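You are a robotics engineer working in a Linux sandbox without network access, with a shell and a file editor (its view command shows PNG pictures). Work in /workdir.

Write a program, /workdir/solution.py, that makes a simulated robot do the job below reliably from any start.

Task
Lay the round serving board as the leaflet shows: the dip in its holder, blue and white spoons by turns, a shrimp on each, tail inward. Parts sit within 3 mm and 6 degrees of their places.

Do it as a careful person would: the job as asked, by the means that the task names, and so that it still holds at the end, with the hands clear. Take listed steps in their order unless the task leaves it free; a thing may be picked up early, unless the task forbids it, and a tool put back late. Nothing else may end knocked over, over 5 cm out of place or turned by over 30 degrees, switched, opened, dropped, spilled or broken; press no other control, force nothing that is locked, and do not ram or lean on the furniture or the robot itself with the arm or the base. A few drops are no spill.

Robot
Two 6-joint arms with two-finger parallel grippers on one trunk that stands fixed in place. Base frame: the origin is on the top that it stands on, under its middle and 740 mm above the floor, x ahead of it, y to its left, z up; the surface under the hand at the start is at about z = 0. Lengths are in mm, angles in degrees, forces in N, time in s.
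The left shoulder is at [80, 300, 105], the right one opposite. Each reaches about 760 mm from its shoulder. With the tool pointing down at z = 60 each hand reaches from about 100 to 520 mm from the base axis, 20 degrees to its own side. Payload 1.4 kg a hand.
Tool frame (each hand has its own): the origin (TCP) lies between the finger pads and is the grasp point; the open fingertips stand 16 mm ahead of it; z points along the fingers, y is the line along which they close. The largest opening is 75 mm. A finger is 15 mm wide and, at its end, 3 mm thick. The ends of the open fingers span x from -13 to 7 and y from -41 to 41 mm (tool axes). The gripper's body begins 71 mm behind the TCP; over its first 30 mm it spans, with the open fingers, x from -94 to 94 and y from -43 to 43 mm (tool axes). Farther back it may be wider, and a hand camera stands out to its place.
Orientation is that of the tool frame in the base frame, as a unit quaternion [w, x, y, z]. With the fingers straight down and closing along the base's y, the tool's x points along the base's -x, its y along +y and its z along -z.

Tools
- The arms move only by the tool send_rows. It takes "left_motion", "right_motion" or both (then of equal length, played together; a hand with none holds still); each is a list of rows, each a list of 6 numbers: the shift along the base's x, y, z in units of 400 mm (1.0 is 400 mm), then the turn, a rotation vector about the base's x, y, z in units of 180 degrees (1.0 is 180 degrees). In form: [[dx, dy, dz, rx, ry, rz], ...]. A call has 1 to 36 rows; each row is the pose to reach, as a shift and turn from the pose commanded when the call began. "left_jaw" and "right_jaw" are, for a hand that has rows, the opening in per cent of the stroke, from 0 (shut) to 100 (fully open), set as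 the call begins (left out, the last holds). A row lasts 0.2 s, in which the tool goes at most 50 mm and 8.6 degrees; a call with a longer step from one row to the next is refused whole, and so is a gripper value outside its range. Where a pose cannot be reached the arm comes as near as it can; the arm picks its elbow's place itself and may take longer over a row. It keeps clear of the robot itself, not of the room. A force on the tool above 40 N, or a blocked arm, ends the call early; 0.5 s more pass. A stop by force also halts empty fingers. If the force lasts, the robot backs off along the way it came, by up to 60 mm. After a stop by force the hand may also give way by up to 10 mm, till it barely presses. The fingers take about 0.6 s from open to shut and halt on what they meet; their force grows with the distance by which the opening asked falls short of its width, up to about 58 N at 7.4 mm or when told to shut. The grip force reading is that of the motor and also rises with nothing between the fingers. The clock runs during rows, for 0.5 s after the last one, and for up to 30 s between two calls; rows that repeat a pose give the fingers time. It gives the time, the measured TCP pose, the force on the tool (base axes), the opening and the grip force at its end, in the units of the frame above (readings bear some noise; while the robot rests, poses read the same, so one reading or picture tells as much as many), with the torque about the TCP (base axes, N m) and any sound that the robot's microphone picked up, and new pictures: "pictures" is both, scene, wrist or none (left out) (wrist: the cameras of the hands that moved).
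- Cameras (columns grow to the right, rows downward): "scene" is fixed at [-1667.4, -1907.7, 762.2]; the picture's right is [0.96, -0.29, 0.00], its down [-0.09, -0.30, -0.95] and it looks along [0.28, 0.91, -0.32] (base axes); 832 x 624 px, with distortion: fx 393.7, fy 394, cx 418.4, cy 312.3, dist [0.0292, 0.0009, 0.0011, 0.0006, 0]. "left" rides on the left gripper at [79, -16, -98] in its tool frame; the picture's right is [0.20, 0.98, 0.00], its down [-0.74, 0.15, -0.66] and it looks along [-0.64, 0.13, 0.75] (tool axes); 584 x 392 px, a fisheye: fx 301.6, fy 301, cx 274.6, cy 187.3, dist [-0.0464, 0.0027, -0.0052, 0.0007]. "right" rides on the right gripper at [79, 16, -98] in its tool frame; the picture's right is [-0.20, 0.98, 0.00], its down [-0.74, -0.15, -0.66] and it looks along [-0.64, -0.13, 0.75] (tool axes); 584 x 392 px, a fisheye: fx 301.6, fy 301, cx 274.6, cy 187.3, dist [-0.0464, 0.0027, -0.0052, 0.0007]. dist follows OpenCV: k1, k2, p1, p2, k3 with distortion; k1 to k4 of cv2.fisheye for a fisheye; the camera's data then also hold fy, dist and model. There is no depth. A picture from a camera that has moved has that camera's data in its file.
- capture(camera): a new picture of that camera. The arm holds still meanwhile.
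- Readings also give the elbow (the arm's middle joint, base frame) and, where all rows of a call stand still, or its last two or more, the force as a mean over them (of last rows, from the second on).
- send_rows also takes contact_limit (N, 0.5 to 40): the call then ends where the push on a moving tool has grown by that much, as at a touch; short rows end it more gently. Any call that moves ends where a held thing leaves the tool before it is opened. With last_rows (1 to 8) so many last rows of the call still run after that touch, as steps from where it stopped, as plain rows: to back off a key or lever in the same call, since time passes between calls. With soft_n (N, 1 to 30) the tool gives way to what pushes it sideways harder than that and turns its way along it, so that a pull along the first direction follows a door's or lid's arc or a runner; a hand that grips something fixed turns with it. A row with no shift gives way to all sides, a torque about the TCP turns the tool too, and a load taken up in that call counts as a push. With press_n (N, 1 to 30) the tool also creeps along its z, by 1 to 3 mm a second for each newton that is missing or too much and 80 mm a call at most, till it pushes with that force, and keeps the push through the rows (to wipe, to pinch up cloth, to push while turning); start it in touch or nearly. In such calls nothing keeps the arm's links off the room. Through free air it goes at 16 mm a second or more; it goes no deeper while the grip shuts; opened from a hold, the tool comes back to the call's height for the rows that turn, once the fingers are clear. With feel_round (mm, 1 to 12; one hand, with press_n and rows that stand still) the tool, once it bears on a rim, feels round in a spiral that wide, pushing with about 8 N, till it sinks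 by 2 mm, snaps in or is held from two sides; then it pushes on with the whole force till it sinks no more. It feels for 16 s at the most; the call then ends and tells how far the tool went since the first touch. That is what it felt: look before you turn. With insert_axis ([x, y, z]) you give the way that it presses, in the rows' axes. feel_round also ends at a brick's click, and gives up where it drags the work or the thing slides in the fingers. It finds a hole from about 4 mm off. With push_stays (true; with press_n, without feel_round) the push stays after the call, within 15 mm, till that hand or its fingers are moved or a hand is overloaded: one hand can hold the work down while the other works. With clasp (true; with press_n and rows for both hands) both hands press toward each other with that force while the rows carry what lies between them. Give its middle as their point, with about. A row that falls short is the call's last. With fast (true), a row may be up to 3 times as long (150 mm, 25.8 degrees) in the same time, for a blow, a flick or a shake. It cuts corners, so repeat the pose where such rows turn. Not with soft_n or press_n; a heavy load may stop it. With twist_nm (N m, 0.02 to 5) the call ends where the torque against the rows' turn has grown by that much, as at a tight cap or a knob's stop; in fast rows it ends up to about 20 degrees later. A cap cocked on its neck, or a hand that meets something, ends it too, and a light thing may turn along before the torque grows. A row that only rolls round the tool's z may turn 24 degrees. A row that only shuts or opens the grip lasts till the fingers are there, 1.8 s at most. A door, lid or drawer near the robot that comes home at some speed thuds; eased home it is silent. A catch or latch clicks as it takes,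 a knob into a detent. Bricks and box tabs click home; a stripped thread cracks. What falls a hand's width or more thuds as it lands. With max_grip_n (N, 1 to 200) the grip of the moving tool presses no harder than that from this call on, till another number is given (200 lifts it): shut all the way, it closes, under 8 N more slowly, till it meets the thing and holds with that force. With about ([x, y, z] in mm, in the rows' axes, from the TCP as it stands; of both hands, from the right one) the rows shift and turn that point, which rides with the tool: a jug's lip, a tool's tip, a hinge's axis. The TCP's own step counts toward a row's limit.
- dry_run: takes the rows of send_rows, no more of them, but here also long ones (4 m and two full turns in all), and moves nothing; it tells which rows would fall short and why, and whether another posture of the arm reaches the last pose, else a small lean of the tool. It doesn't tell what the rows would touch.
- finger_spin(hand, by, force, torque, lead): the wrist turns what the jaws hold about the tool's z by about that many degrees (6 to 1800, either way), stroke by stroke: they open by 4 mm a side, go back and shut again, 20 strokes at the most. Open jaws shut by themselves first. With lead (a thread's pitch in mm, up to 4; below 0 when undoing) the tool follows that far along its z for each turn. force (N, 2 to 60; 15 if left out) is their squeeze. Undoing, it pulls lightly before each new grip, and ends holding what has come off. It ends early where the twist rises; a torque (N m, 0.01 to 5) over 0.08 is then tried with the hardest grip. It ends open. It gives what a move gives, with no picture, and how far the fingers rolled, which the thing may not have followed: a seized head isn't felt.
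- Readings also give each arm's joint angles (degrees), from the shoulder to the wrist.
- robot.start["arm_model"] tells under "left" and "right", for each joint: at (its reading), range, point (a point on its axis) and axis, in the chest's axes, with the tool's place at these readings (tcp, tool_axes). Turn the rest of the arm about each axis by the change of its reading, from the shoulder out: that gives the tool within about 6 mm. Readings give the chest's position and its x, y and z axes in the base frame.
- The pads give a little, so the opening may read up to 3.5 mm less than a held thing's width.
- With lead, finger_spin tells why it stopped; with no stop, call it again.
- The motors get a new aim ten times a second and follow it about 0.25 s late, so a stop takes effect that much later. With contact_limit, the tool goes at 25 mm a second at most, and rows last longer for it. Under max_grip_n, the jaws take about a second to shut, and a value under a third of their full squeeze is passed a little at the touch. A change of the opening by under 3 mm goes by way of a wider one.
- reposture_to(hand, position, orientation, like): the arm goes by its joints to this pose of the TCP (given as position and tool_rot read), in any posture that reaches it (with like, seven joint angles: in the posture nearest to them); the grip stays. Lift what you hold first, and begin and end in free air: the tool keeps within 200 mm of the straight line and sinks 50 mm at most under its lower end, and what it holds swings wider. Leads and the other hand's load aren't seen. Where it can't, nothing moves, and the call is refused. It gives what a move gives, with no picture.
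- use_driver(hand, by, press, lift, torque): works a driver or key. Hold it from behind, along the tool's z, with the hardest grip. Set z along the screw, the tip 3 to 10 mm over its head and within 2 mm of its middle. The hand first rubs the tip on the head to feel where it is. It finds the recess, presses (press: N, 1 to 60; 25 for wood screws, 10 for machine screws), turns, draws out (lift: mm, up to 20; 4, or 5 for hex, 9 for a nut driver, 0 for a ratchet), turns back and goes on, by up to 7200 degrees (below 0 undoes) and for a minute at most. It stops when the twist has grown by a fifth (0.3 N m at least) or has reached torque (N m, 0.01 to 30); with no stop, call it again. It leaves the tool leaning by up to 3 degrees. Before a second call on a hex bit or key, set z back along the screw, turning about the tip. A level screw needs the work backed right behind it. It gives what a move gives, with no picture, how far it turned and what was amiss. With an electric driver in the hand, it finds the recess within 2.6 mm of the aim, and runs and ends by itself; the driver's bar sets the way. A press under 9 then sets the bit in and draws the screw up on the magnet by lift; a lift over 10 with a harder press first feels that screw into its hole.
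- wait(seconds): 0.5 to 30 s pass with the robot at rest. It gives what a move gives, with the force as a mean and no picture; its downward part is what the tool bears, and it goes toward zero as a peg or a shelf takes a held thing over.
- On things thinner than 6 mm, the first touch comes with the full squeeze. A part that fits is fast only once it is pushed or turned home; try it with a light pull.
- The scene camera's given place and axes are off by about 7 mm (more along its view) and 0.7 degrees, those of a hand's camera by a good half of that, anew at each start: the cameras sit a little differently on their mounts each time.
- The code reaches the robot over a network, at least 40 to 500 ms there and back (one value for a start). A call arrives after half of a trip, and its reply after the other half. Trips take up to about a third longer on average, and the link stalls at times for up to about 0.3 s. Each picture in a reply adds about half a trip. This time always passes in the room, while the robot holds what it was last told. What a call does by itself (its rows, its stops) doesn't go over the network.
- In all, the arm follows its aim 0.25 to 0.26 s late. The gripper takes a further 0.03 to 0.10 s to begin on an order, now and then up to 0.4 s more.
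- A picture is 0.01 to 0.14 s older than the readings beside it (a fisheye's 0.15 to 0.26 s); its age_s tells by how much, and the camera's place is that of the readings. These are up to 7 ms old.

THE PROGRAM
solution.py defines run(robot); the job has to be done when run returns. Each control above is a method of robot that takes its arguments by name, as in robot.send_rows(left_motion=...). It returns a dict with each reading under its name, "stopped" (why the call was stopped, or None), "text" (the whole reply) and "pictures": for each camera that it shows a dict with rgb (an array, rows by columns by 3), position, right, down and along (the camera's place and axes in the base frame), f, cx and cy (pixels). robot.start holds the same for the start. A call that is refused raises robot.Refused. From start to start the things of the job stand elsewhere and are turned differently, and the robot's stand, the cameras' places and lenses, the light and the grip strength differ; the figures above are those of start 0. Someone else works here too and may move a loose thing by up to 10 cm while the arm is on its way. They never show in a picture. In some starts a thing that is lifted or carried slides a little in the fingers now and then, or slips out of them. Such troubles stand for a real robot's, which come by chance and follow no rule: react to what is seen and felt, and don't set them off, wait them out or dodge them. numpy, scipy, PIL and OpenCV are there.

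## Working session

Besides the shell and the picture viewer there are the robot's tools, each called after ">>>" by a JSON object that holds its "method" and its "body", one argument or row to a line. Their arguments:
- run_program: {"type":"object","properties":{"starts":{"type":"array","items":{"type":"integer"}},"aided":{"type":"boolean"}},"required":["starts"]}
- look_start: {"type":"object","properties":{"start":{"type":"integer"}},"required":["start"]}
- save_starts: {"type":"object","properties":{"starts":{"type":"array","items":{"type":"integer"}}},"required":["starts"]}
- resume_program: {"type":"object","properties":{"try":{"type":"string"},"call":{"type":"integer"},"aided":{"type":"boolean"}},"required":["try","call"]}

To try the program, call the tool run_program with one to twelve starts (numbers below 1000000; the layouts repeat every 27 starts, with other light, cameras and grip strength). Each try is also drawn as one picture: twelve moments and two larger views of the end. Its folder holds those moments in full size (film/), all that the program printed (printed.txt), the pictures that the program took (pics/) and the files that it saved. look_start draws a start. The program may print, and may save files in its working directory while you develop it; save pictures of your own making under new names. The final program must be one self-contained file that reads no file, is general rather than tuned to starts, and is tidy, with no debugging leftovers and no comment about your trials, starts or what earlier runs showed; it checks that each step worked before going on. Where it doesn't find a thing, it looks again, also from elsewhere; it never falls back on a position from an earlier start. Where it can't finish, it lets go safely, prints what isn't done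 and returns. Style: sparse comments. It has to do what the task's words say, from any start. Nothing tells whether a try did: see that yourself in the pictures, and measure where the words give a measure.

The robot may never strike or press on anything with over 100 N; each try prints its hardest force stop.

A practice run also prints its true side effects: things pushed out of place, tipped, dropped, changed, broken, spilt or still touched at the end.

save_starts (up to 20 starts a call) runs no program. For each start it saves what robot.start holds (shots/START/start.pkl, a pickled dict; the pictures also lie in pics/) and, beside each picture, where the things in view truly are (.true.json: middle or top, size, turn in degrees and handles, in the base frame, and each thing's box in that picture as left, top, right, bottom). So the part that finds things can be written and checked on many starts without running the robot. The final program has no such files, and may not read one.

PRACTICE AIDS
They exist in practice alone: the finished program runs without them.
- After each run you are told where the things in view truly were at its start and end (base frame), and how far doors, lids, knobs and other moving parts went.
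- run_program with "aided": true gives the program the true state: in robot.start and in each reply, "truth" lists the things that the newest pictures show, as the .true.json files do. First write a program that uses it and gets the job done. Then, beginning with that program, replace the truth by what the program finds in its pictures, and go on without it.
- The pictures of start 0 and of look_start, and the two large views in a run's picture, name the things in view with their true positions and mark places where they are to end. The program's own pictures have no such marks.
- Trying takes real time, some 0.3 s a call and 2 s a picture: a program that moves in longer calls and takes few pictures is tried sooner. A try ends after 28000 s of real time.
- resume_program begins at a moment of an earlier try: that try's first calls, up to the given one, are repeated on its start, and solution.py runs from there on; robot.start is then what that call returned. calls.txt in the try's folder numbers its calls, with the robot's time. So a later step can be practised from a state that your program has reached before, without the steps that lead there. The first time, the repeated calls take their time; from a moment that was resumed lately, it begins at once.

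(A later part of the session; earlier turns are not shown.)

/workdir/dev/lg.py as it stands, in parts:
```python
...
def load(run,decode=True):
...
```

```bash
cd /workdir/dev; cat > s6.py <<'E'
import pickle,glob,numpy as np
from scipy.optimize import least_squares
np.set_printoptions(precision=2,suppress=True,linewidth=200)
D=np.array([pickle.load(open(f,'rb')) for f in sorted(glob.glob('../runs/018*/pulse.pkl'))]) # run, n, 5, 6
Q,Ld,A,K,M=D.reshape(-1,5,6).transpose(1,0,2);grp=np.repeat(np.arange(3),500)*2+np.arange(1500)%2;post=(np.arange(1500)%500)//100
edges=[0.001,.2,.4,.6,.8,1,1.2,1.4,1.7,2,2.4]
for j in range(6):
    z=A[:,j]==0;print('j%d idle %.3f'%(j+1,M[z,j].std()))
    for k in(1,2,3):
        o=[]
        for lo,hi in zip(edges,edges[1:]):
            s=(K[:,j]==k)&(abs(A[:,j])>=lo)&(abs(A[:,j])<hi)
            if s.sum()>3: y=M[s,j]*np.sign(A[s,j]);o.append('%.2f~%.2f'%(y.mean(),y.std()))
        print('   ',k,*o)
E
python s6.py
```

```text
j1 idle 0.099
    1 0.00~0.07 -0.01~0.09 0.10~0.16 0.09~0.13 0.14~0.12 0.20~0.13 0.24~0.15
    2 -0.02~0.09 0.01~0.14 0.03~0.11 0.16~0.13 0.18~0.14 0.30~0.17 0.30~0.14 0.31~0.17
    3 0.03~0.08 0.18~0.09 0.29~0.12 0.44~0.16 0.83~0.11 1.18~0.20 1.28~0.16
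j2 idle 0.123
    1 0.01~0.11 -0.04~0.23 0.01~0.25 0.08~0.12 0.08~0.13 0.16~0.35 0.19~0.23 0.28~0.22 0.34~0.31 0.43~0.27
    2 -0.02~0.16 0.02~0.09 0.14~0.22 0.11~0.27 0.12~0.23 0.24~0.21 0.29~0.23 0.47~0.28 0.55~0.35 0.64~0.37
    3 0.00~0.22 -0.06~0.27 0.18~0.19 0.24~0.25 0.29~0.26 0.56~0.37 0.87~0.24 1.06~0.33 1.30~0.41 1.44~0.48
j3 idle 0.467
    1 0.01~0.02 -0.35~0.64 0.05~0.14 0.55~1.45 0.16~0.18 0.24~0.14 0.35~0.13 0.39~0.35
    2 -0.14~0.24 0.04~0.51 0.12~0.65 0.04~0.26 0.22~0.15 0.04~0.98 0.59~0.98 0.44~0.19
    3 -0.18~0.39 -0.00~0.17 0.15~0.73 0.28~0.41 0.33~0.14 0.61~0.32 1.18~0.62
j4 idle 0.288
    1 -0.06~0.25 -0.04~0.26 0.07~0.20 0.18~0.20 0.05~0.32 0.07~0.32 0.06~0.46 0.13~0.33
    2 -0.06~0.28 0.06~0.18 0.12~0.24 0.13~0.36 0.26~0.27 0.19~0.45 0.35~0.45 0.32~0.31
    3 0.05~0.32 0.11~0.17 0.30~0.15 0.44~0.19 0.69~0.28 0.85~0.26 0.96~0.25 1.36~0.54
j5 idle 0.071
    1 0.01~0.09 0.03~0.07 0.05~0.09 0.13~0.13 0.17~0.13 0.21~0.11 0.24~0.16 0.28~0.14
    2 0.00~0.08 0.04~0.09 0.10~0.09 0.20~0.12 0.24~0.15 0.30~0.11 0.32~0.17 0.35~0.16
    3 0.05~0.08 0.12~0.12 0.27~0.11 0.41~0.15 0.61~0.18 0.78~0.20 0.97~0.15 1.21~0.15
j6 idle 0.072
    1 -0.00~0.08 -0.00~0.11 0.05~0.07 0.10~0.10 0.17~0.13 0.20~0.13 0.22~0.15 0.29~0.16
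    2 0.02~0.06 0.03~0.09 0.16~0.10 0.21~0.10 0.26~0.16 0.34~0.13 0.35~0.13 0.35~0.16
    3 0.01~0.09 0.12~0.12 0.28~0.14 0.40~0.15 0.55~0.18 0.75~0.12 0.95~0.13 1.18~0.15
```

```bash
cd /workdir/dev; cat >> s6.py <<'E'
print()
for p in range(5):
    print(p,[M[(A[:,j]==0)&(post==p),j].std().round(2).item() for j in range(6)],[M[(A[:,2]==0)&(post==p)&(grp==g),2].mean().round(2).item() for g in range(6)],[M[(A[:,1]==0)&(post==p)&(grp==g),1].mean().round(2).item() for g in range(6)])
for g in (0,1,2):
  k=np.flatnonzero((post==4)&(grp==g))
  for i in k[[0,1,2,3,4,10,20,30]]: print(g,Q[i,1:4],Ld[i,1:4],A[i,1:4],K[i,1:4],M[i,1:4])
E
python s6.py | tail -30
```

```text
0 [0.12, 0.06, 0.03, 0.04, 0.07, 0.1] [-0.0, -0.0, -0.0, 0.0, 0.0, -0.0] [0.05, 0.02, 0.01, 0.07, 0.03, 0.04]
1 [0.11, 0.06, 0.03, 0.07, 0.08, 0.07] [0.0, 0.0, -0.0, -0.01, 0.0, -0.0] [-0.01, 0.0, -0.03, 0.06, 0.01, 0.01]
2 [0.09, 0.04, 0.06, 0.1, 0.05, 0.07] [0.03, 0.01, -0.0, -0.02, 0.03, 0.03] [-0.01, 0.01, -0.02, 0.0, -0.01, 0.0]
3 [0.08, 0.07, 0.35, 0.21, 0.07, 0.04] [0.03, 0.13, 0.13, -0.53, 0.0, 0.01] [0.01, 0.02, -0.01, 0.1, 0.03, 0.09]
4 [0.08, 0.23, 1.0, 0.53, 0.08, 0.05] [0.05, 0.35, 0.34, -0.57, -0.4, 0.23] [0.04, -0.02, 0.02, 0.28, 0.26, -0.01]
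0 [ 47.58 -52.09  60.43] [ 0.42  0.09 -0.43] [-2.31  0.    0.99] [2. 3. 3.] [-0.47  0.19  1.07]
0 [ 47.11 -51.9   61.5 ] [ 0.47 -0.19 -0.08] [ 0.    1.06 -0.87] [2. 3. 1.] [-0.03  0.2   0.12]
0 [ 47.08 -51.7   61.62] [ 0.03  0.86 -0.12] [ 1.11 -1.6  -1.12] [1. 3. 1.] [ 0.38 -1.52  0.09]
0 [ 47.46 -53.21  61.71] [-0.38 -0.08 -0.09] [ 0.6   0.   -1.05] [3. 2. 2.] [ 0.49 -0.68  0.17]
0 [ 47.94 -53.89  61.88] [ 0.11  0.68 -0.17] [-1.6  0.  -0. ] [1. 3. 2.] [ 0.01 -0.03  0.13]
0 [ 48.95 -54.29  61.09] [0.49 0.08 0.03] [-1.76  0.   -0.  ] [3. 2. 2.] [-0.89  1.16 -0.7 ]
0 [ 47.42 -48.38  56.91] [ 0.71 -2.    0.89] [-0.   -0.    1.61] [3. 1. 1.] [-0.05  0.28  0.1 ]
0 [ 50.08 -51.93  60.98] [-0.23  0.42 -0.19] [-0.   -0.39 -0.93] [1. 2. 3.] [-0.06  0.52 -1.31]
1 [ 46.65 -50.39  59.78] [ 1.35 -1.61  0.22] [ 0.02 -0.   -0.82] [3. 2. 2.] [-0.03  0.8  -0.17]
1 [ 46.62 -49.58  59.61] [ 0.05 -0.8   0.17] [ 0.19 -0.   -0.87] [3. 1. 1.] [-0.1  1.1 -0.8]
1 [ 46.52 -48.49  58.81] [ 0.29 -1.1   0.8 ] [ 0.02 -1.59 -0.38] [1. 1. 3.] [-0.05  0.47 -0.61]
1 [ 46.46 -48.02  58.2 ] [ 0.05 -0.47  0.22] [ 0.   -1.62  1.38] [3. 3. 2.] [ 0.  -1.6  0.4]
1 [ 46.47 -49.62  58.6 ] [-0.   -0.02 -0.4 ] [ 1.4 -0.   0. ] [2. 2. 1.] [ 0.32 -0.19  0.41]
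1 [ 47.2  -50.09  59.52] [0.03 0.01 0.49] [-0.35 -0.    1.37] [1. 3. 1.] [-0.08  0.6  -0.12]
1 [ 47.61 -44.27  58.53] [-0.03 -0.21 -0.39] [-0.   -0.    1.41] [1. 1. 3.] [-0.03 -0.13  1.68]
1 [ 47.18 -41.62  58.48] [ 0.06 -0.62 -0.1 ] [ 1.16 -0.    0.  ] [1. 3. 2.] [ 0.06 -0.05  0.43]
2 [ 47.48 -51.7   60.31] [ 0.52 -0.3  -0.31] [-2.31  0.    0.99] [2. 3. 3.] [-0.99  1.08  0.27]
2 [ 46.49 -50.62  60.58] [ 0.99 -1.08  0.73] [ 0.   -1.06 -0.87] [2. 3. 1.] [ 0.23 -1.06 -0.06]
2 [ 46.72 -51.68  60.51] [-0.23 -0.    0.06] [ 1.11 -1.6   1.12] [1. 3. 1.] [-0.05 -0.64 -0.43]
2 [ 46.67 -52.33  60.08] [ 0.05 -0.96  0.43] [ 0.6   0.   -1.05] [3. 2. 2.] [-0.05  0.62 -0.7 ]
2 [ 46.62 -51.7   59.39] [ 0.65 -0.62  0.7 ] [-1.6  0.  -0. ] [1. 3. 2.] [-0.12  0.3  -0.18]
2 [ 46.82 -48.5   59.39] [ 0.87 -0.7   0.4 ] [ 1.76 -0.    0.  ] [3. 2. 2.] [ 0.29  1.09 -0.71]
2 [ 47.1 -44.5  59.4] [-0.82 -0.11 -0.1 ] [ 0.   -0.   -1.61] [3. 1. 1.] [-0.    0.58 -0.72]
2 [ 48.56 -43.6   60.43] [ 0.2  -0.13  0.04] [-0.   -0.39 -0.93] [1. 2. 3.] [ 0.01  0.01 -0.8 ]
```

```bash
cd /workdir && ls && wc -l src/* && cat dev/build.sh && cat src/10_geometry.py src/20_kinematics.py src/30_arm.py
```

```text
dev
old
pics
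runs
shots
solution.py
src
start0
view
   97 src/10_geometry.py
   89 src/20_kinematics.py
  144 src/30_arm.py
  107 src/40_shapes.py
  372 src/50_vision.py
  179 src/60_plan.py
  193 src/70_scene.py
  303 src/80_job.py
 1484 total
cd /workdir && cat src/[1-8]0*.py dev/notes.py dev/rec.py > solution.py && python -m py_compile solution.py && rm -rf __pycache__
"""Lays the round serving board: holder, dip, blue spoons, white spoons, shrimps.

The arms first look over the table and calibrate themselves on what they see. Each part is then
found by its outline, carried level, measured in the fingers, set down and checked.
Lengths are in mm, angles in degrees; a pose is a 4 x 4 matrix.
"""
import contextlib
import copy
import functools
import itertools

import cv2
import numpy as np
from scipy.ndimage import gaussian_filter1d
from scipy.optimize import least_squares, linear_sum_assignment
from scipy.spatial import ConvexHull, cKDTree
from scipy.spatial.transform import Rotation

norm = np.linalg.norm
inv = np.linalg.inv
RANDOM = np.random.default_rng(0)


class Trouble(Exception):
    """A step did not work out."""


# Geometry

def turn(axis, angle):
    a = np.radians(angle)
    i, j = (axis + 1) % 3, (axis + 2) % 3
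    pose = np.tile(np.eye(4), np.shape(a) + (1, 1))
    pose[..., i, i] = pose[..., j, j] = np.cos(a)
    pose[..., j, i] = np.sin(a)
    pose[..., i, j] = -np.sin(a)
    return pose


def shift(x=0.0, y=0.0, z=0.0):
    pose = np.tile(np.eye(4), np.broadcast(x, y, z).shape + (1, 1))
    pose[..., 0, 3], pose[..., 1, 3], pose[..., 2, 3] = x, y, z
    return pose


def frame(rotation, position):
    pose = shift(*position)
    pose[:3, :3] = rotation.as_matrix()
    return pose


def apply(pose, points):
    return np.asarray(points) @ np.swapaxes(pose[..., :3, :3], -1, -2) + pose[..., None, :3, 3]


def nudge(pose, step):
    """The pose shifted by step[:3] and turned about its own origin by step[3:], in outer axes."""
    moved = pose.copy()
    moved[:3, :3] = cv2.Rodrigues(np.radians(np.asarray(step[3:], float)))[0] @ pose[:3, :3]
    moved[:3, 3] += step[:3]
    return moved


def between(a, b):
    """The step that nudges pose a to pose b."""
    spin = Rotation.from_matrix(b[:3, :3] @ a[:3, :3].T).as_rotvec(degrees=True)
    return np.r_[b[:3, 3] - a[:3, 3], spin]


def wrap(angle, period=360):
    return (angle + period / 2) % period - period / 2


def bearing(y, x):
    return np.degrees(np.arctan2(y, x))


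def yaw_of(pose):
    return bearing(pose[..., 1, 0], pose[..., 0, 0])


def tilt_of(pose):
    return np.degrees(np.arccos(np.clip(pose[..., 2, 2], -1, 1)))


def level(pose, height):
    return shift(*pose[:2, 3], height) @ turn(2, yaw_of(pose))


def unit(v):
    return v / (norm(v, axis=-1, keepdims=True) + 1e-12)


def apart(a, b):
    return norm(a[:2, 3] - b[:2, 3])


# Kinematics, in the frame of an arm's foot at shoulder height

UPPER, FORE, FORE_RISE, WRIST, CRANK, HAND = 264.0, 245.0, 60.0, 74.0, 44.0, 166.3
JOINT_MIN = np.array([-148, -88, -88, -88, -88, -118.0])
JOINT_MAX = np.array([148, 118, 85, 88, 88, 118.0])
DOWN = turn(1, 180)
STROKE = 75.0


def links(q):
    """Poses of upper arm, forearm, wrist and tool."""
    q = np.moveaxis(np.asarray(q, float), -1, 0)
    upper = turn(2, q[0]) @ shift(20) @ turn(1, q[1])
    fore = upper @ shift(z=UPPER) @ turn(1, q[2])
    wrist = fore @ shift(FORE, 0, FORE_RISE) @ turn(1, q[3])
    roll = wrist @ shift(WRIST) @ turn(2, q[4]) @ turn(0, q[5])
    return upper, fore, wrist, roll @ (shift(HAND, 0, -CRANK) @ turn(1, 90))


def wrist_centre(tool):
    return tool[..., :3, 3] - CRANK * tool[..., :3, 0] - HAND * tool[..., :3, 2]


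def joints_for(tool):
    """Joint angles for tool poses, NaN beyond reach."""
    w = wrist_centre(tool)
    swing = bearing(w[..., 1], w[..., 0])
    m = turn(2, -swing) @ tool @ turn(1, -90)
    pitch = np.arctan2(-m[..., 2, 0], m[..., 0, 0])
    r = np.hypot(w[..., 0], w[..., 1]) - 20 - WRIST * np.cos(pitch)
    z = w[..., 2] + WRIST * np.sin(pitch)
    fore, span = np.hypot(FORE, FORE_RISE), np.hypot(r, z)
    with np.errstate(invalid="ignore"):
        lean = np.arccos((UPPER**2 + span**2 - fore**2) / (2 * UPPER * span))
        bend = np.arccos((span**2 - UPPER**2 - fore**2) / (2 * UPPER * fore))
    shoulder = bearing(r, z) - np.degrees(lean)
    elbow = np.degrees(bend) - bearing(FORE, FORE_RISE)
    side = np.degrees(np.arcsin(np.clip(m[..., 1, 0], -1, 1)))
    roll = bearing(-m[..., 1, 2], m[..., 1, 1])
    return np.stack([swing, shoulder, elbow, np.degrees(pitch) - shoulder - elbow, side, roll], -1)


def joint_room(q):
    """Degrees left to the nearest joint stop or to a stretched elbow."""
    room = np.minimum(q - JOINT_MIN, JOINT_MAX - q).min(-1)
    return np.nan_to_num(np.minimum(room, q[..., 2] + 66), nan=-90)


def to_polar(tool):
    """Wrist bearing and radius, tool height, tool yaw against the arm, tool pitch and roll."""
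    w = wrist_centre(tool)
    swing = bearing(w[1], w[0])
    yaw, pitch, roll = Rotation.from_matrix((tool @ DOWN)[:3, :3]).as_euler("ZYX", degrees=True)
    return np.array([swing, np.hypot(w[0], w[1]), tool[2, 3], wrap(yaw - swing), pitch, roll])


def from_polar(polar):
    swing, radius, height, yaw, pitch, roll = np.moveaxis(polar, -1, 0)
    tool = turn(2, swing + yaw) @ turn(1, pitch) @ turn(0, roll) @ DOWN
    w = wrist_centre(tool)
    a = np.radians(swing)
    return shift(radius * np.cos(a) - w[..., 0], radius * np.sin(a) - w[..., 1], height) @ tool


def beads(a, b, count):
    """Balls (x, y, z, radius) strung from a to b."""
    return np.linspace(a, b, count)


UPPER_BALLS = beads((0, 0, 0, 38), (0, 0, UPPER, 36), 12)
FORE_BALLS = np.vstack([[(25, 0, 30, 42)], beads((60, 0, 60, 36), (FORE, 0, 60, 34), 7)])
WRIST_BALLS = np.array([(37, 0, 0, 33), (40, 0, 40, 26), (74, 0, 45, 31), (74, 0, 72, 33)])


def hand_balls(opening, sign):
    finger = np.vstack([
        beads((-5, 1.3, 10.5, 2.5), (4, 1.3, 10.5, 2.5), 3),
        beads((-12, 2, 3, 3), (4, 2, 3, 3), 4),
        beads((-22, 3.5, -9, 4), (3, 3.5, -9, 4), 4),
        beads((-32, 6, -23, 6), (1, 6, -23, 6), 4),
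        beads((-48, 10, -40, 9), (-1, 10, -40, 9), 4),
        beads((-87, 14, -63, 12), (-3, 14, -63, 12), 6)]) + (0, opening / 2, 0, 0)
    side = np.vstack([finger, beads((-80, 30, -82, 15), (-8, 30, -82, 15), 4)])
    return np.vstack([side, side * (1, -1, 1, 1),
                      beads((-44, 0, -105, 32), (-44, 0, -HAND, 32), 3),
                      beads((0, 0, -125, 9), (60, -12 * sign, -116, 9), 4),
                      [(87, -17 * sign, -108, 21)]])


# One arm: its readings, its calibration and its moves

# Calibration: joint zeros (6), camera mount (6), foot shift (3), foot tilt (2) and the lens
# (focal length, its excess in y, centre (2), distortion).
CAL_MEAN = np.array([.2, .5, -.1, 0, 0, 0, 0, 0, 0, -.1, -.1, .1, 0, 0, -2.4, .1, -.85, -.45, -.3, .85, -.4, 0])
CAL_SPREAD = np.array([.5, .4, .45, 2.4, 2, 2.4, .3, .3, .3, .2, .2, .2, 9, 3, 2.6, .25, .4, .5, .2, .6, .6, .002])
TIP = shift(0, .3, 1.3)
BACKLASH = np.array([.15, .02, 0, .03, .07, .06])
FRICTION = np.array([.28, .55, .52, .42, .45, .37])
REST = np.array([0, -25, 22, 83, 0, 0.0])


class Arm:
    def __init__(self, robot, side):
        self.robot, self.side = robot, side
        self.sign = s = 1 if side == "left" else -1
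        self.foot = shift(60, 300 * s, 105)
        axes = [[.2034 * s, -.7385, -.6428], [.9791, .1534 * s, .1334 * s], [0, -.6565, .7543]]
        self.mount = frame(Rotation.from_matrix(axes), (78.5, -16.3 * s, -99.8))
        self.grey = np.full(3, 80, np.float32)
        self.cal = CAL_MEAN.copy()
        self.play = np.zeros(6)
        self.q = None
        self.read(robot.start)
        self.aim = self.q.copy()

    def read(self, reply, path=()):
        s, side = self.sign, self.side
        a = reply[side + "_joint angles"]
        direct = np.array([-s * a[0], a[1], a[3] - 90, a[4], s * (a[5] - 90), -s * a[6]])
        probe = links(direct + np.vstack([np.zeros(6), .1 * np.eye(6)]))[3][:, :3, 3]
        slope = (probe[1:] - probe[0]) / .1
        miss = reply[side + "_position"] - self.foot[:3, 3] - probe[0]
        q = direct + np.linalg.solve(slope @ slope.T + 12 * np.eye(6), slope @ miss)
        if self.q is not None:
            link = self.q + self.play
            for row in path:
                passed = np.clip(link, row - BACKLASH, row + BACKLASH)
                link = np.where(abs(row - q) > 1.2, passed, link)
            self.play = np.clip(link - q, -BACKLASH, BACKLASH)
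        self.q = q
        self.opening = reply[side + "_gripper_width"]

    def base(self, cal=None):
        cal = self.cal if cal is None else cal
        return nudge(self.foot, np.r_[cal[12:17], 0])

    def camera_mount(self, cal=None):
        return nudge(np.eye(4), (self.cal if cal is None else cal)[6:12]) @ self.mount

    def bias(self, q, cal=None):
        """True minus read joint angles: zero offsets and droop."""
        bias = np.zeros(np.shape(q)) + (self.cal if cal is None else cal)[:6]
        pitch = np.radians(q[..., 1:4].sum(-1))
        bias[..., 1] += .24 * np.sin(np.radians(q[..., 1]))
        bias[..., 3] += .6 * np.cos(pitch)
        bias[..., 4] -= .36 * np.sin(np.radians(q[..., 4])) * np.sin(pitch)
        return bias

    def tool(self, q=None, cal=None):
        """The true pose of the tool at these (or the present) readings."""
        q = self.q + self.play if q is None else q
        return self.base(cal) @ links(q + self.bias(q, cal))[3] @ TIP

    def solve(self, tool):
        q = joints_for(inv(self.base()) @ tool @ inv(TIP))
        return q - self.bias(q - self.cal[:6])

    def balls(self, q, opening):
        """Centres and radii of the balls that cover upper arm, forearm, wrist and hand."""
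        groups = UPPER_BALLS, FORE_BALLS, WRIST_BALLS, hand_balls(opening, self.sign)
        poses = [self.base() @ link for link in links(q + self.bias(q))]
        poses[3] = poses[3] @ TIP
        return [(apply(pose, group[:, :3]), group[:, 3]) for pose, group in zip(poses, groups)]

    def rows(self, path):
        poses = links(np.vstack([self.aim, path]))[3]
        return [(between(poses[0], pose) / np.repeat([400, 180], 3)).tolist() for pose in poses[1:]]

    def friction(self):
        return FRICTION + np.eye(6)[1] * .6 * np.sin(np.radians(max(self.q[1], -20)))

    def glide(self, tool, **options):
        """Goes straight to the pose, each joint's aim ahead of it by its friction."""
        start = self.tool(self.q)
        path = self.solve(np.array([nudge(start, part * between(start, tool)) for part in np.linspace(0, 1, 12)]))
        if joint_room(path[1:]).min() < -1.5:
            raise Trouble(f"the {self.side} arm is too short")
        rows = paced(np.vstack([self.q, path[1:]]), .35)
        ahead = rows + self.friction() * np.clip((rows - np.vstack([self.q, rows[:-1]])) / .1, -1, 1)
        return drive({self: np.clip([*ahead, ahead[-1], rows[-1]], JOINT_MIN, JOINT_MAX)}, **options)

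    def correct(self, held, miss):
        """Nudges the frame held, chiefly by the wrist. Short pulses make steps below the friction."""
        poses = self.tool(self.q + .1 * np.eye(7, 6, -1)) @ held
        slope = np.stack([between(poses[0], pose) for pose in poses[1:]], 1) / .1
        scale, ease = np.array([.3, .3, .5, 1.2, 1.2, .5]), np.array([.15, .5, .12, .7, .7, 1.5])
        gain = slope * ease / scale[:, None]
        step = ease * np.linalg.solve(gain.T @ gain + np.eye(6), gain.T @ (miss / scale))
        pulse = self.q + np.outer([1, 0, 0], 4.6 * step)
        shove = self.q + step + np.outer([1, 1, 0], .9 * self.friction() * np.sign(step))
        q0 = self.q
        drive({self: np.clip(np.where(abs(step) < .35, pulse, shove), JOINT_MIN, JOINT_MAX)})
        note('step', self.side, q0, step, self.q - q0)


def paced(path, pace=1.0):
    """Rows along a dense joint path, short enough for the robot, and eased at both ends."""
    tool, step, swing = links(path)[3], 42 * pace, 7.8 * pace
    cosine = (np.einsum("nij,nij->n", tool[1:, :3, :3], tool[:-1, :3, :3]) - 1) / 2
    cost = np.max([norm(np.diff(tool[:, :3, 3], axis=0), axis=1) / step,
                   np.degrees(np.arccos(np.clip(cosine, -1, 1))) / swing,
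                   abs(np.diff(path, axis=0)).max(1) / (1.3 * swing)], 0)
    run = np.r_[0, np.cumsum(cost + 1e-9)]
    total = run[-1]
    marks = [total]
    if total > .8:
        marks = np.r_[np.linspace(.4, total - .3, int(np.ceil(total - .7)) + 1), total]
    return np.stack([np.interp(marks, run, joint) for joint in path.T], 1)


def drive(paths, opening=None, **options):
    """Sends joint paths ({arm: rows}) and returns the last reply. Raises Trouble on a stop."""
    count = max(len(path) for path in paths.values())
    pictures = options.pop("pictures", "none")
    for begin in range(0, count, 36):
        index = np.arange(begin, min(begin + 36, count))
        parts = {arm: np.asarray(path)[np.minimum(index, len(path) - 1)]
                 for arm, path in paths.items()}
        for arm, part in parts.items():
            options[arm.side + "_motion"] = arm.rows(part)
            if opening is not None and begin == 0:
                options[arm.side + "_jaw"] = float(np.clip(100 * opening / STROKE, 0, 100))
            else:
                options.pop(arm.side + "_jaw", None)
        reply = arm.robot.send_rows(pictures=pictures if begin + 36 >= count else "none", **options)
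        for arm, part in parts.items():
            arm.read(reply, () if reply["stopped"] else part)
            arm.aim = arm.q.copy() if reply["stopped"] else part[-1].copy()
        if reply["stopped"]:
            raise Trouble(reply["stopped"])
    return reply
```

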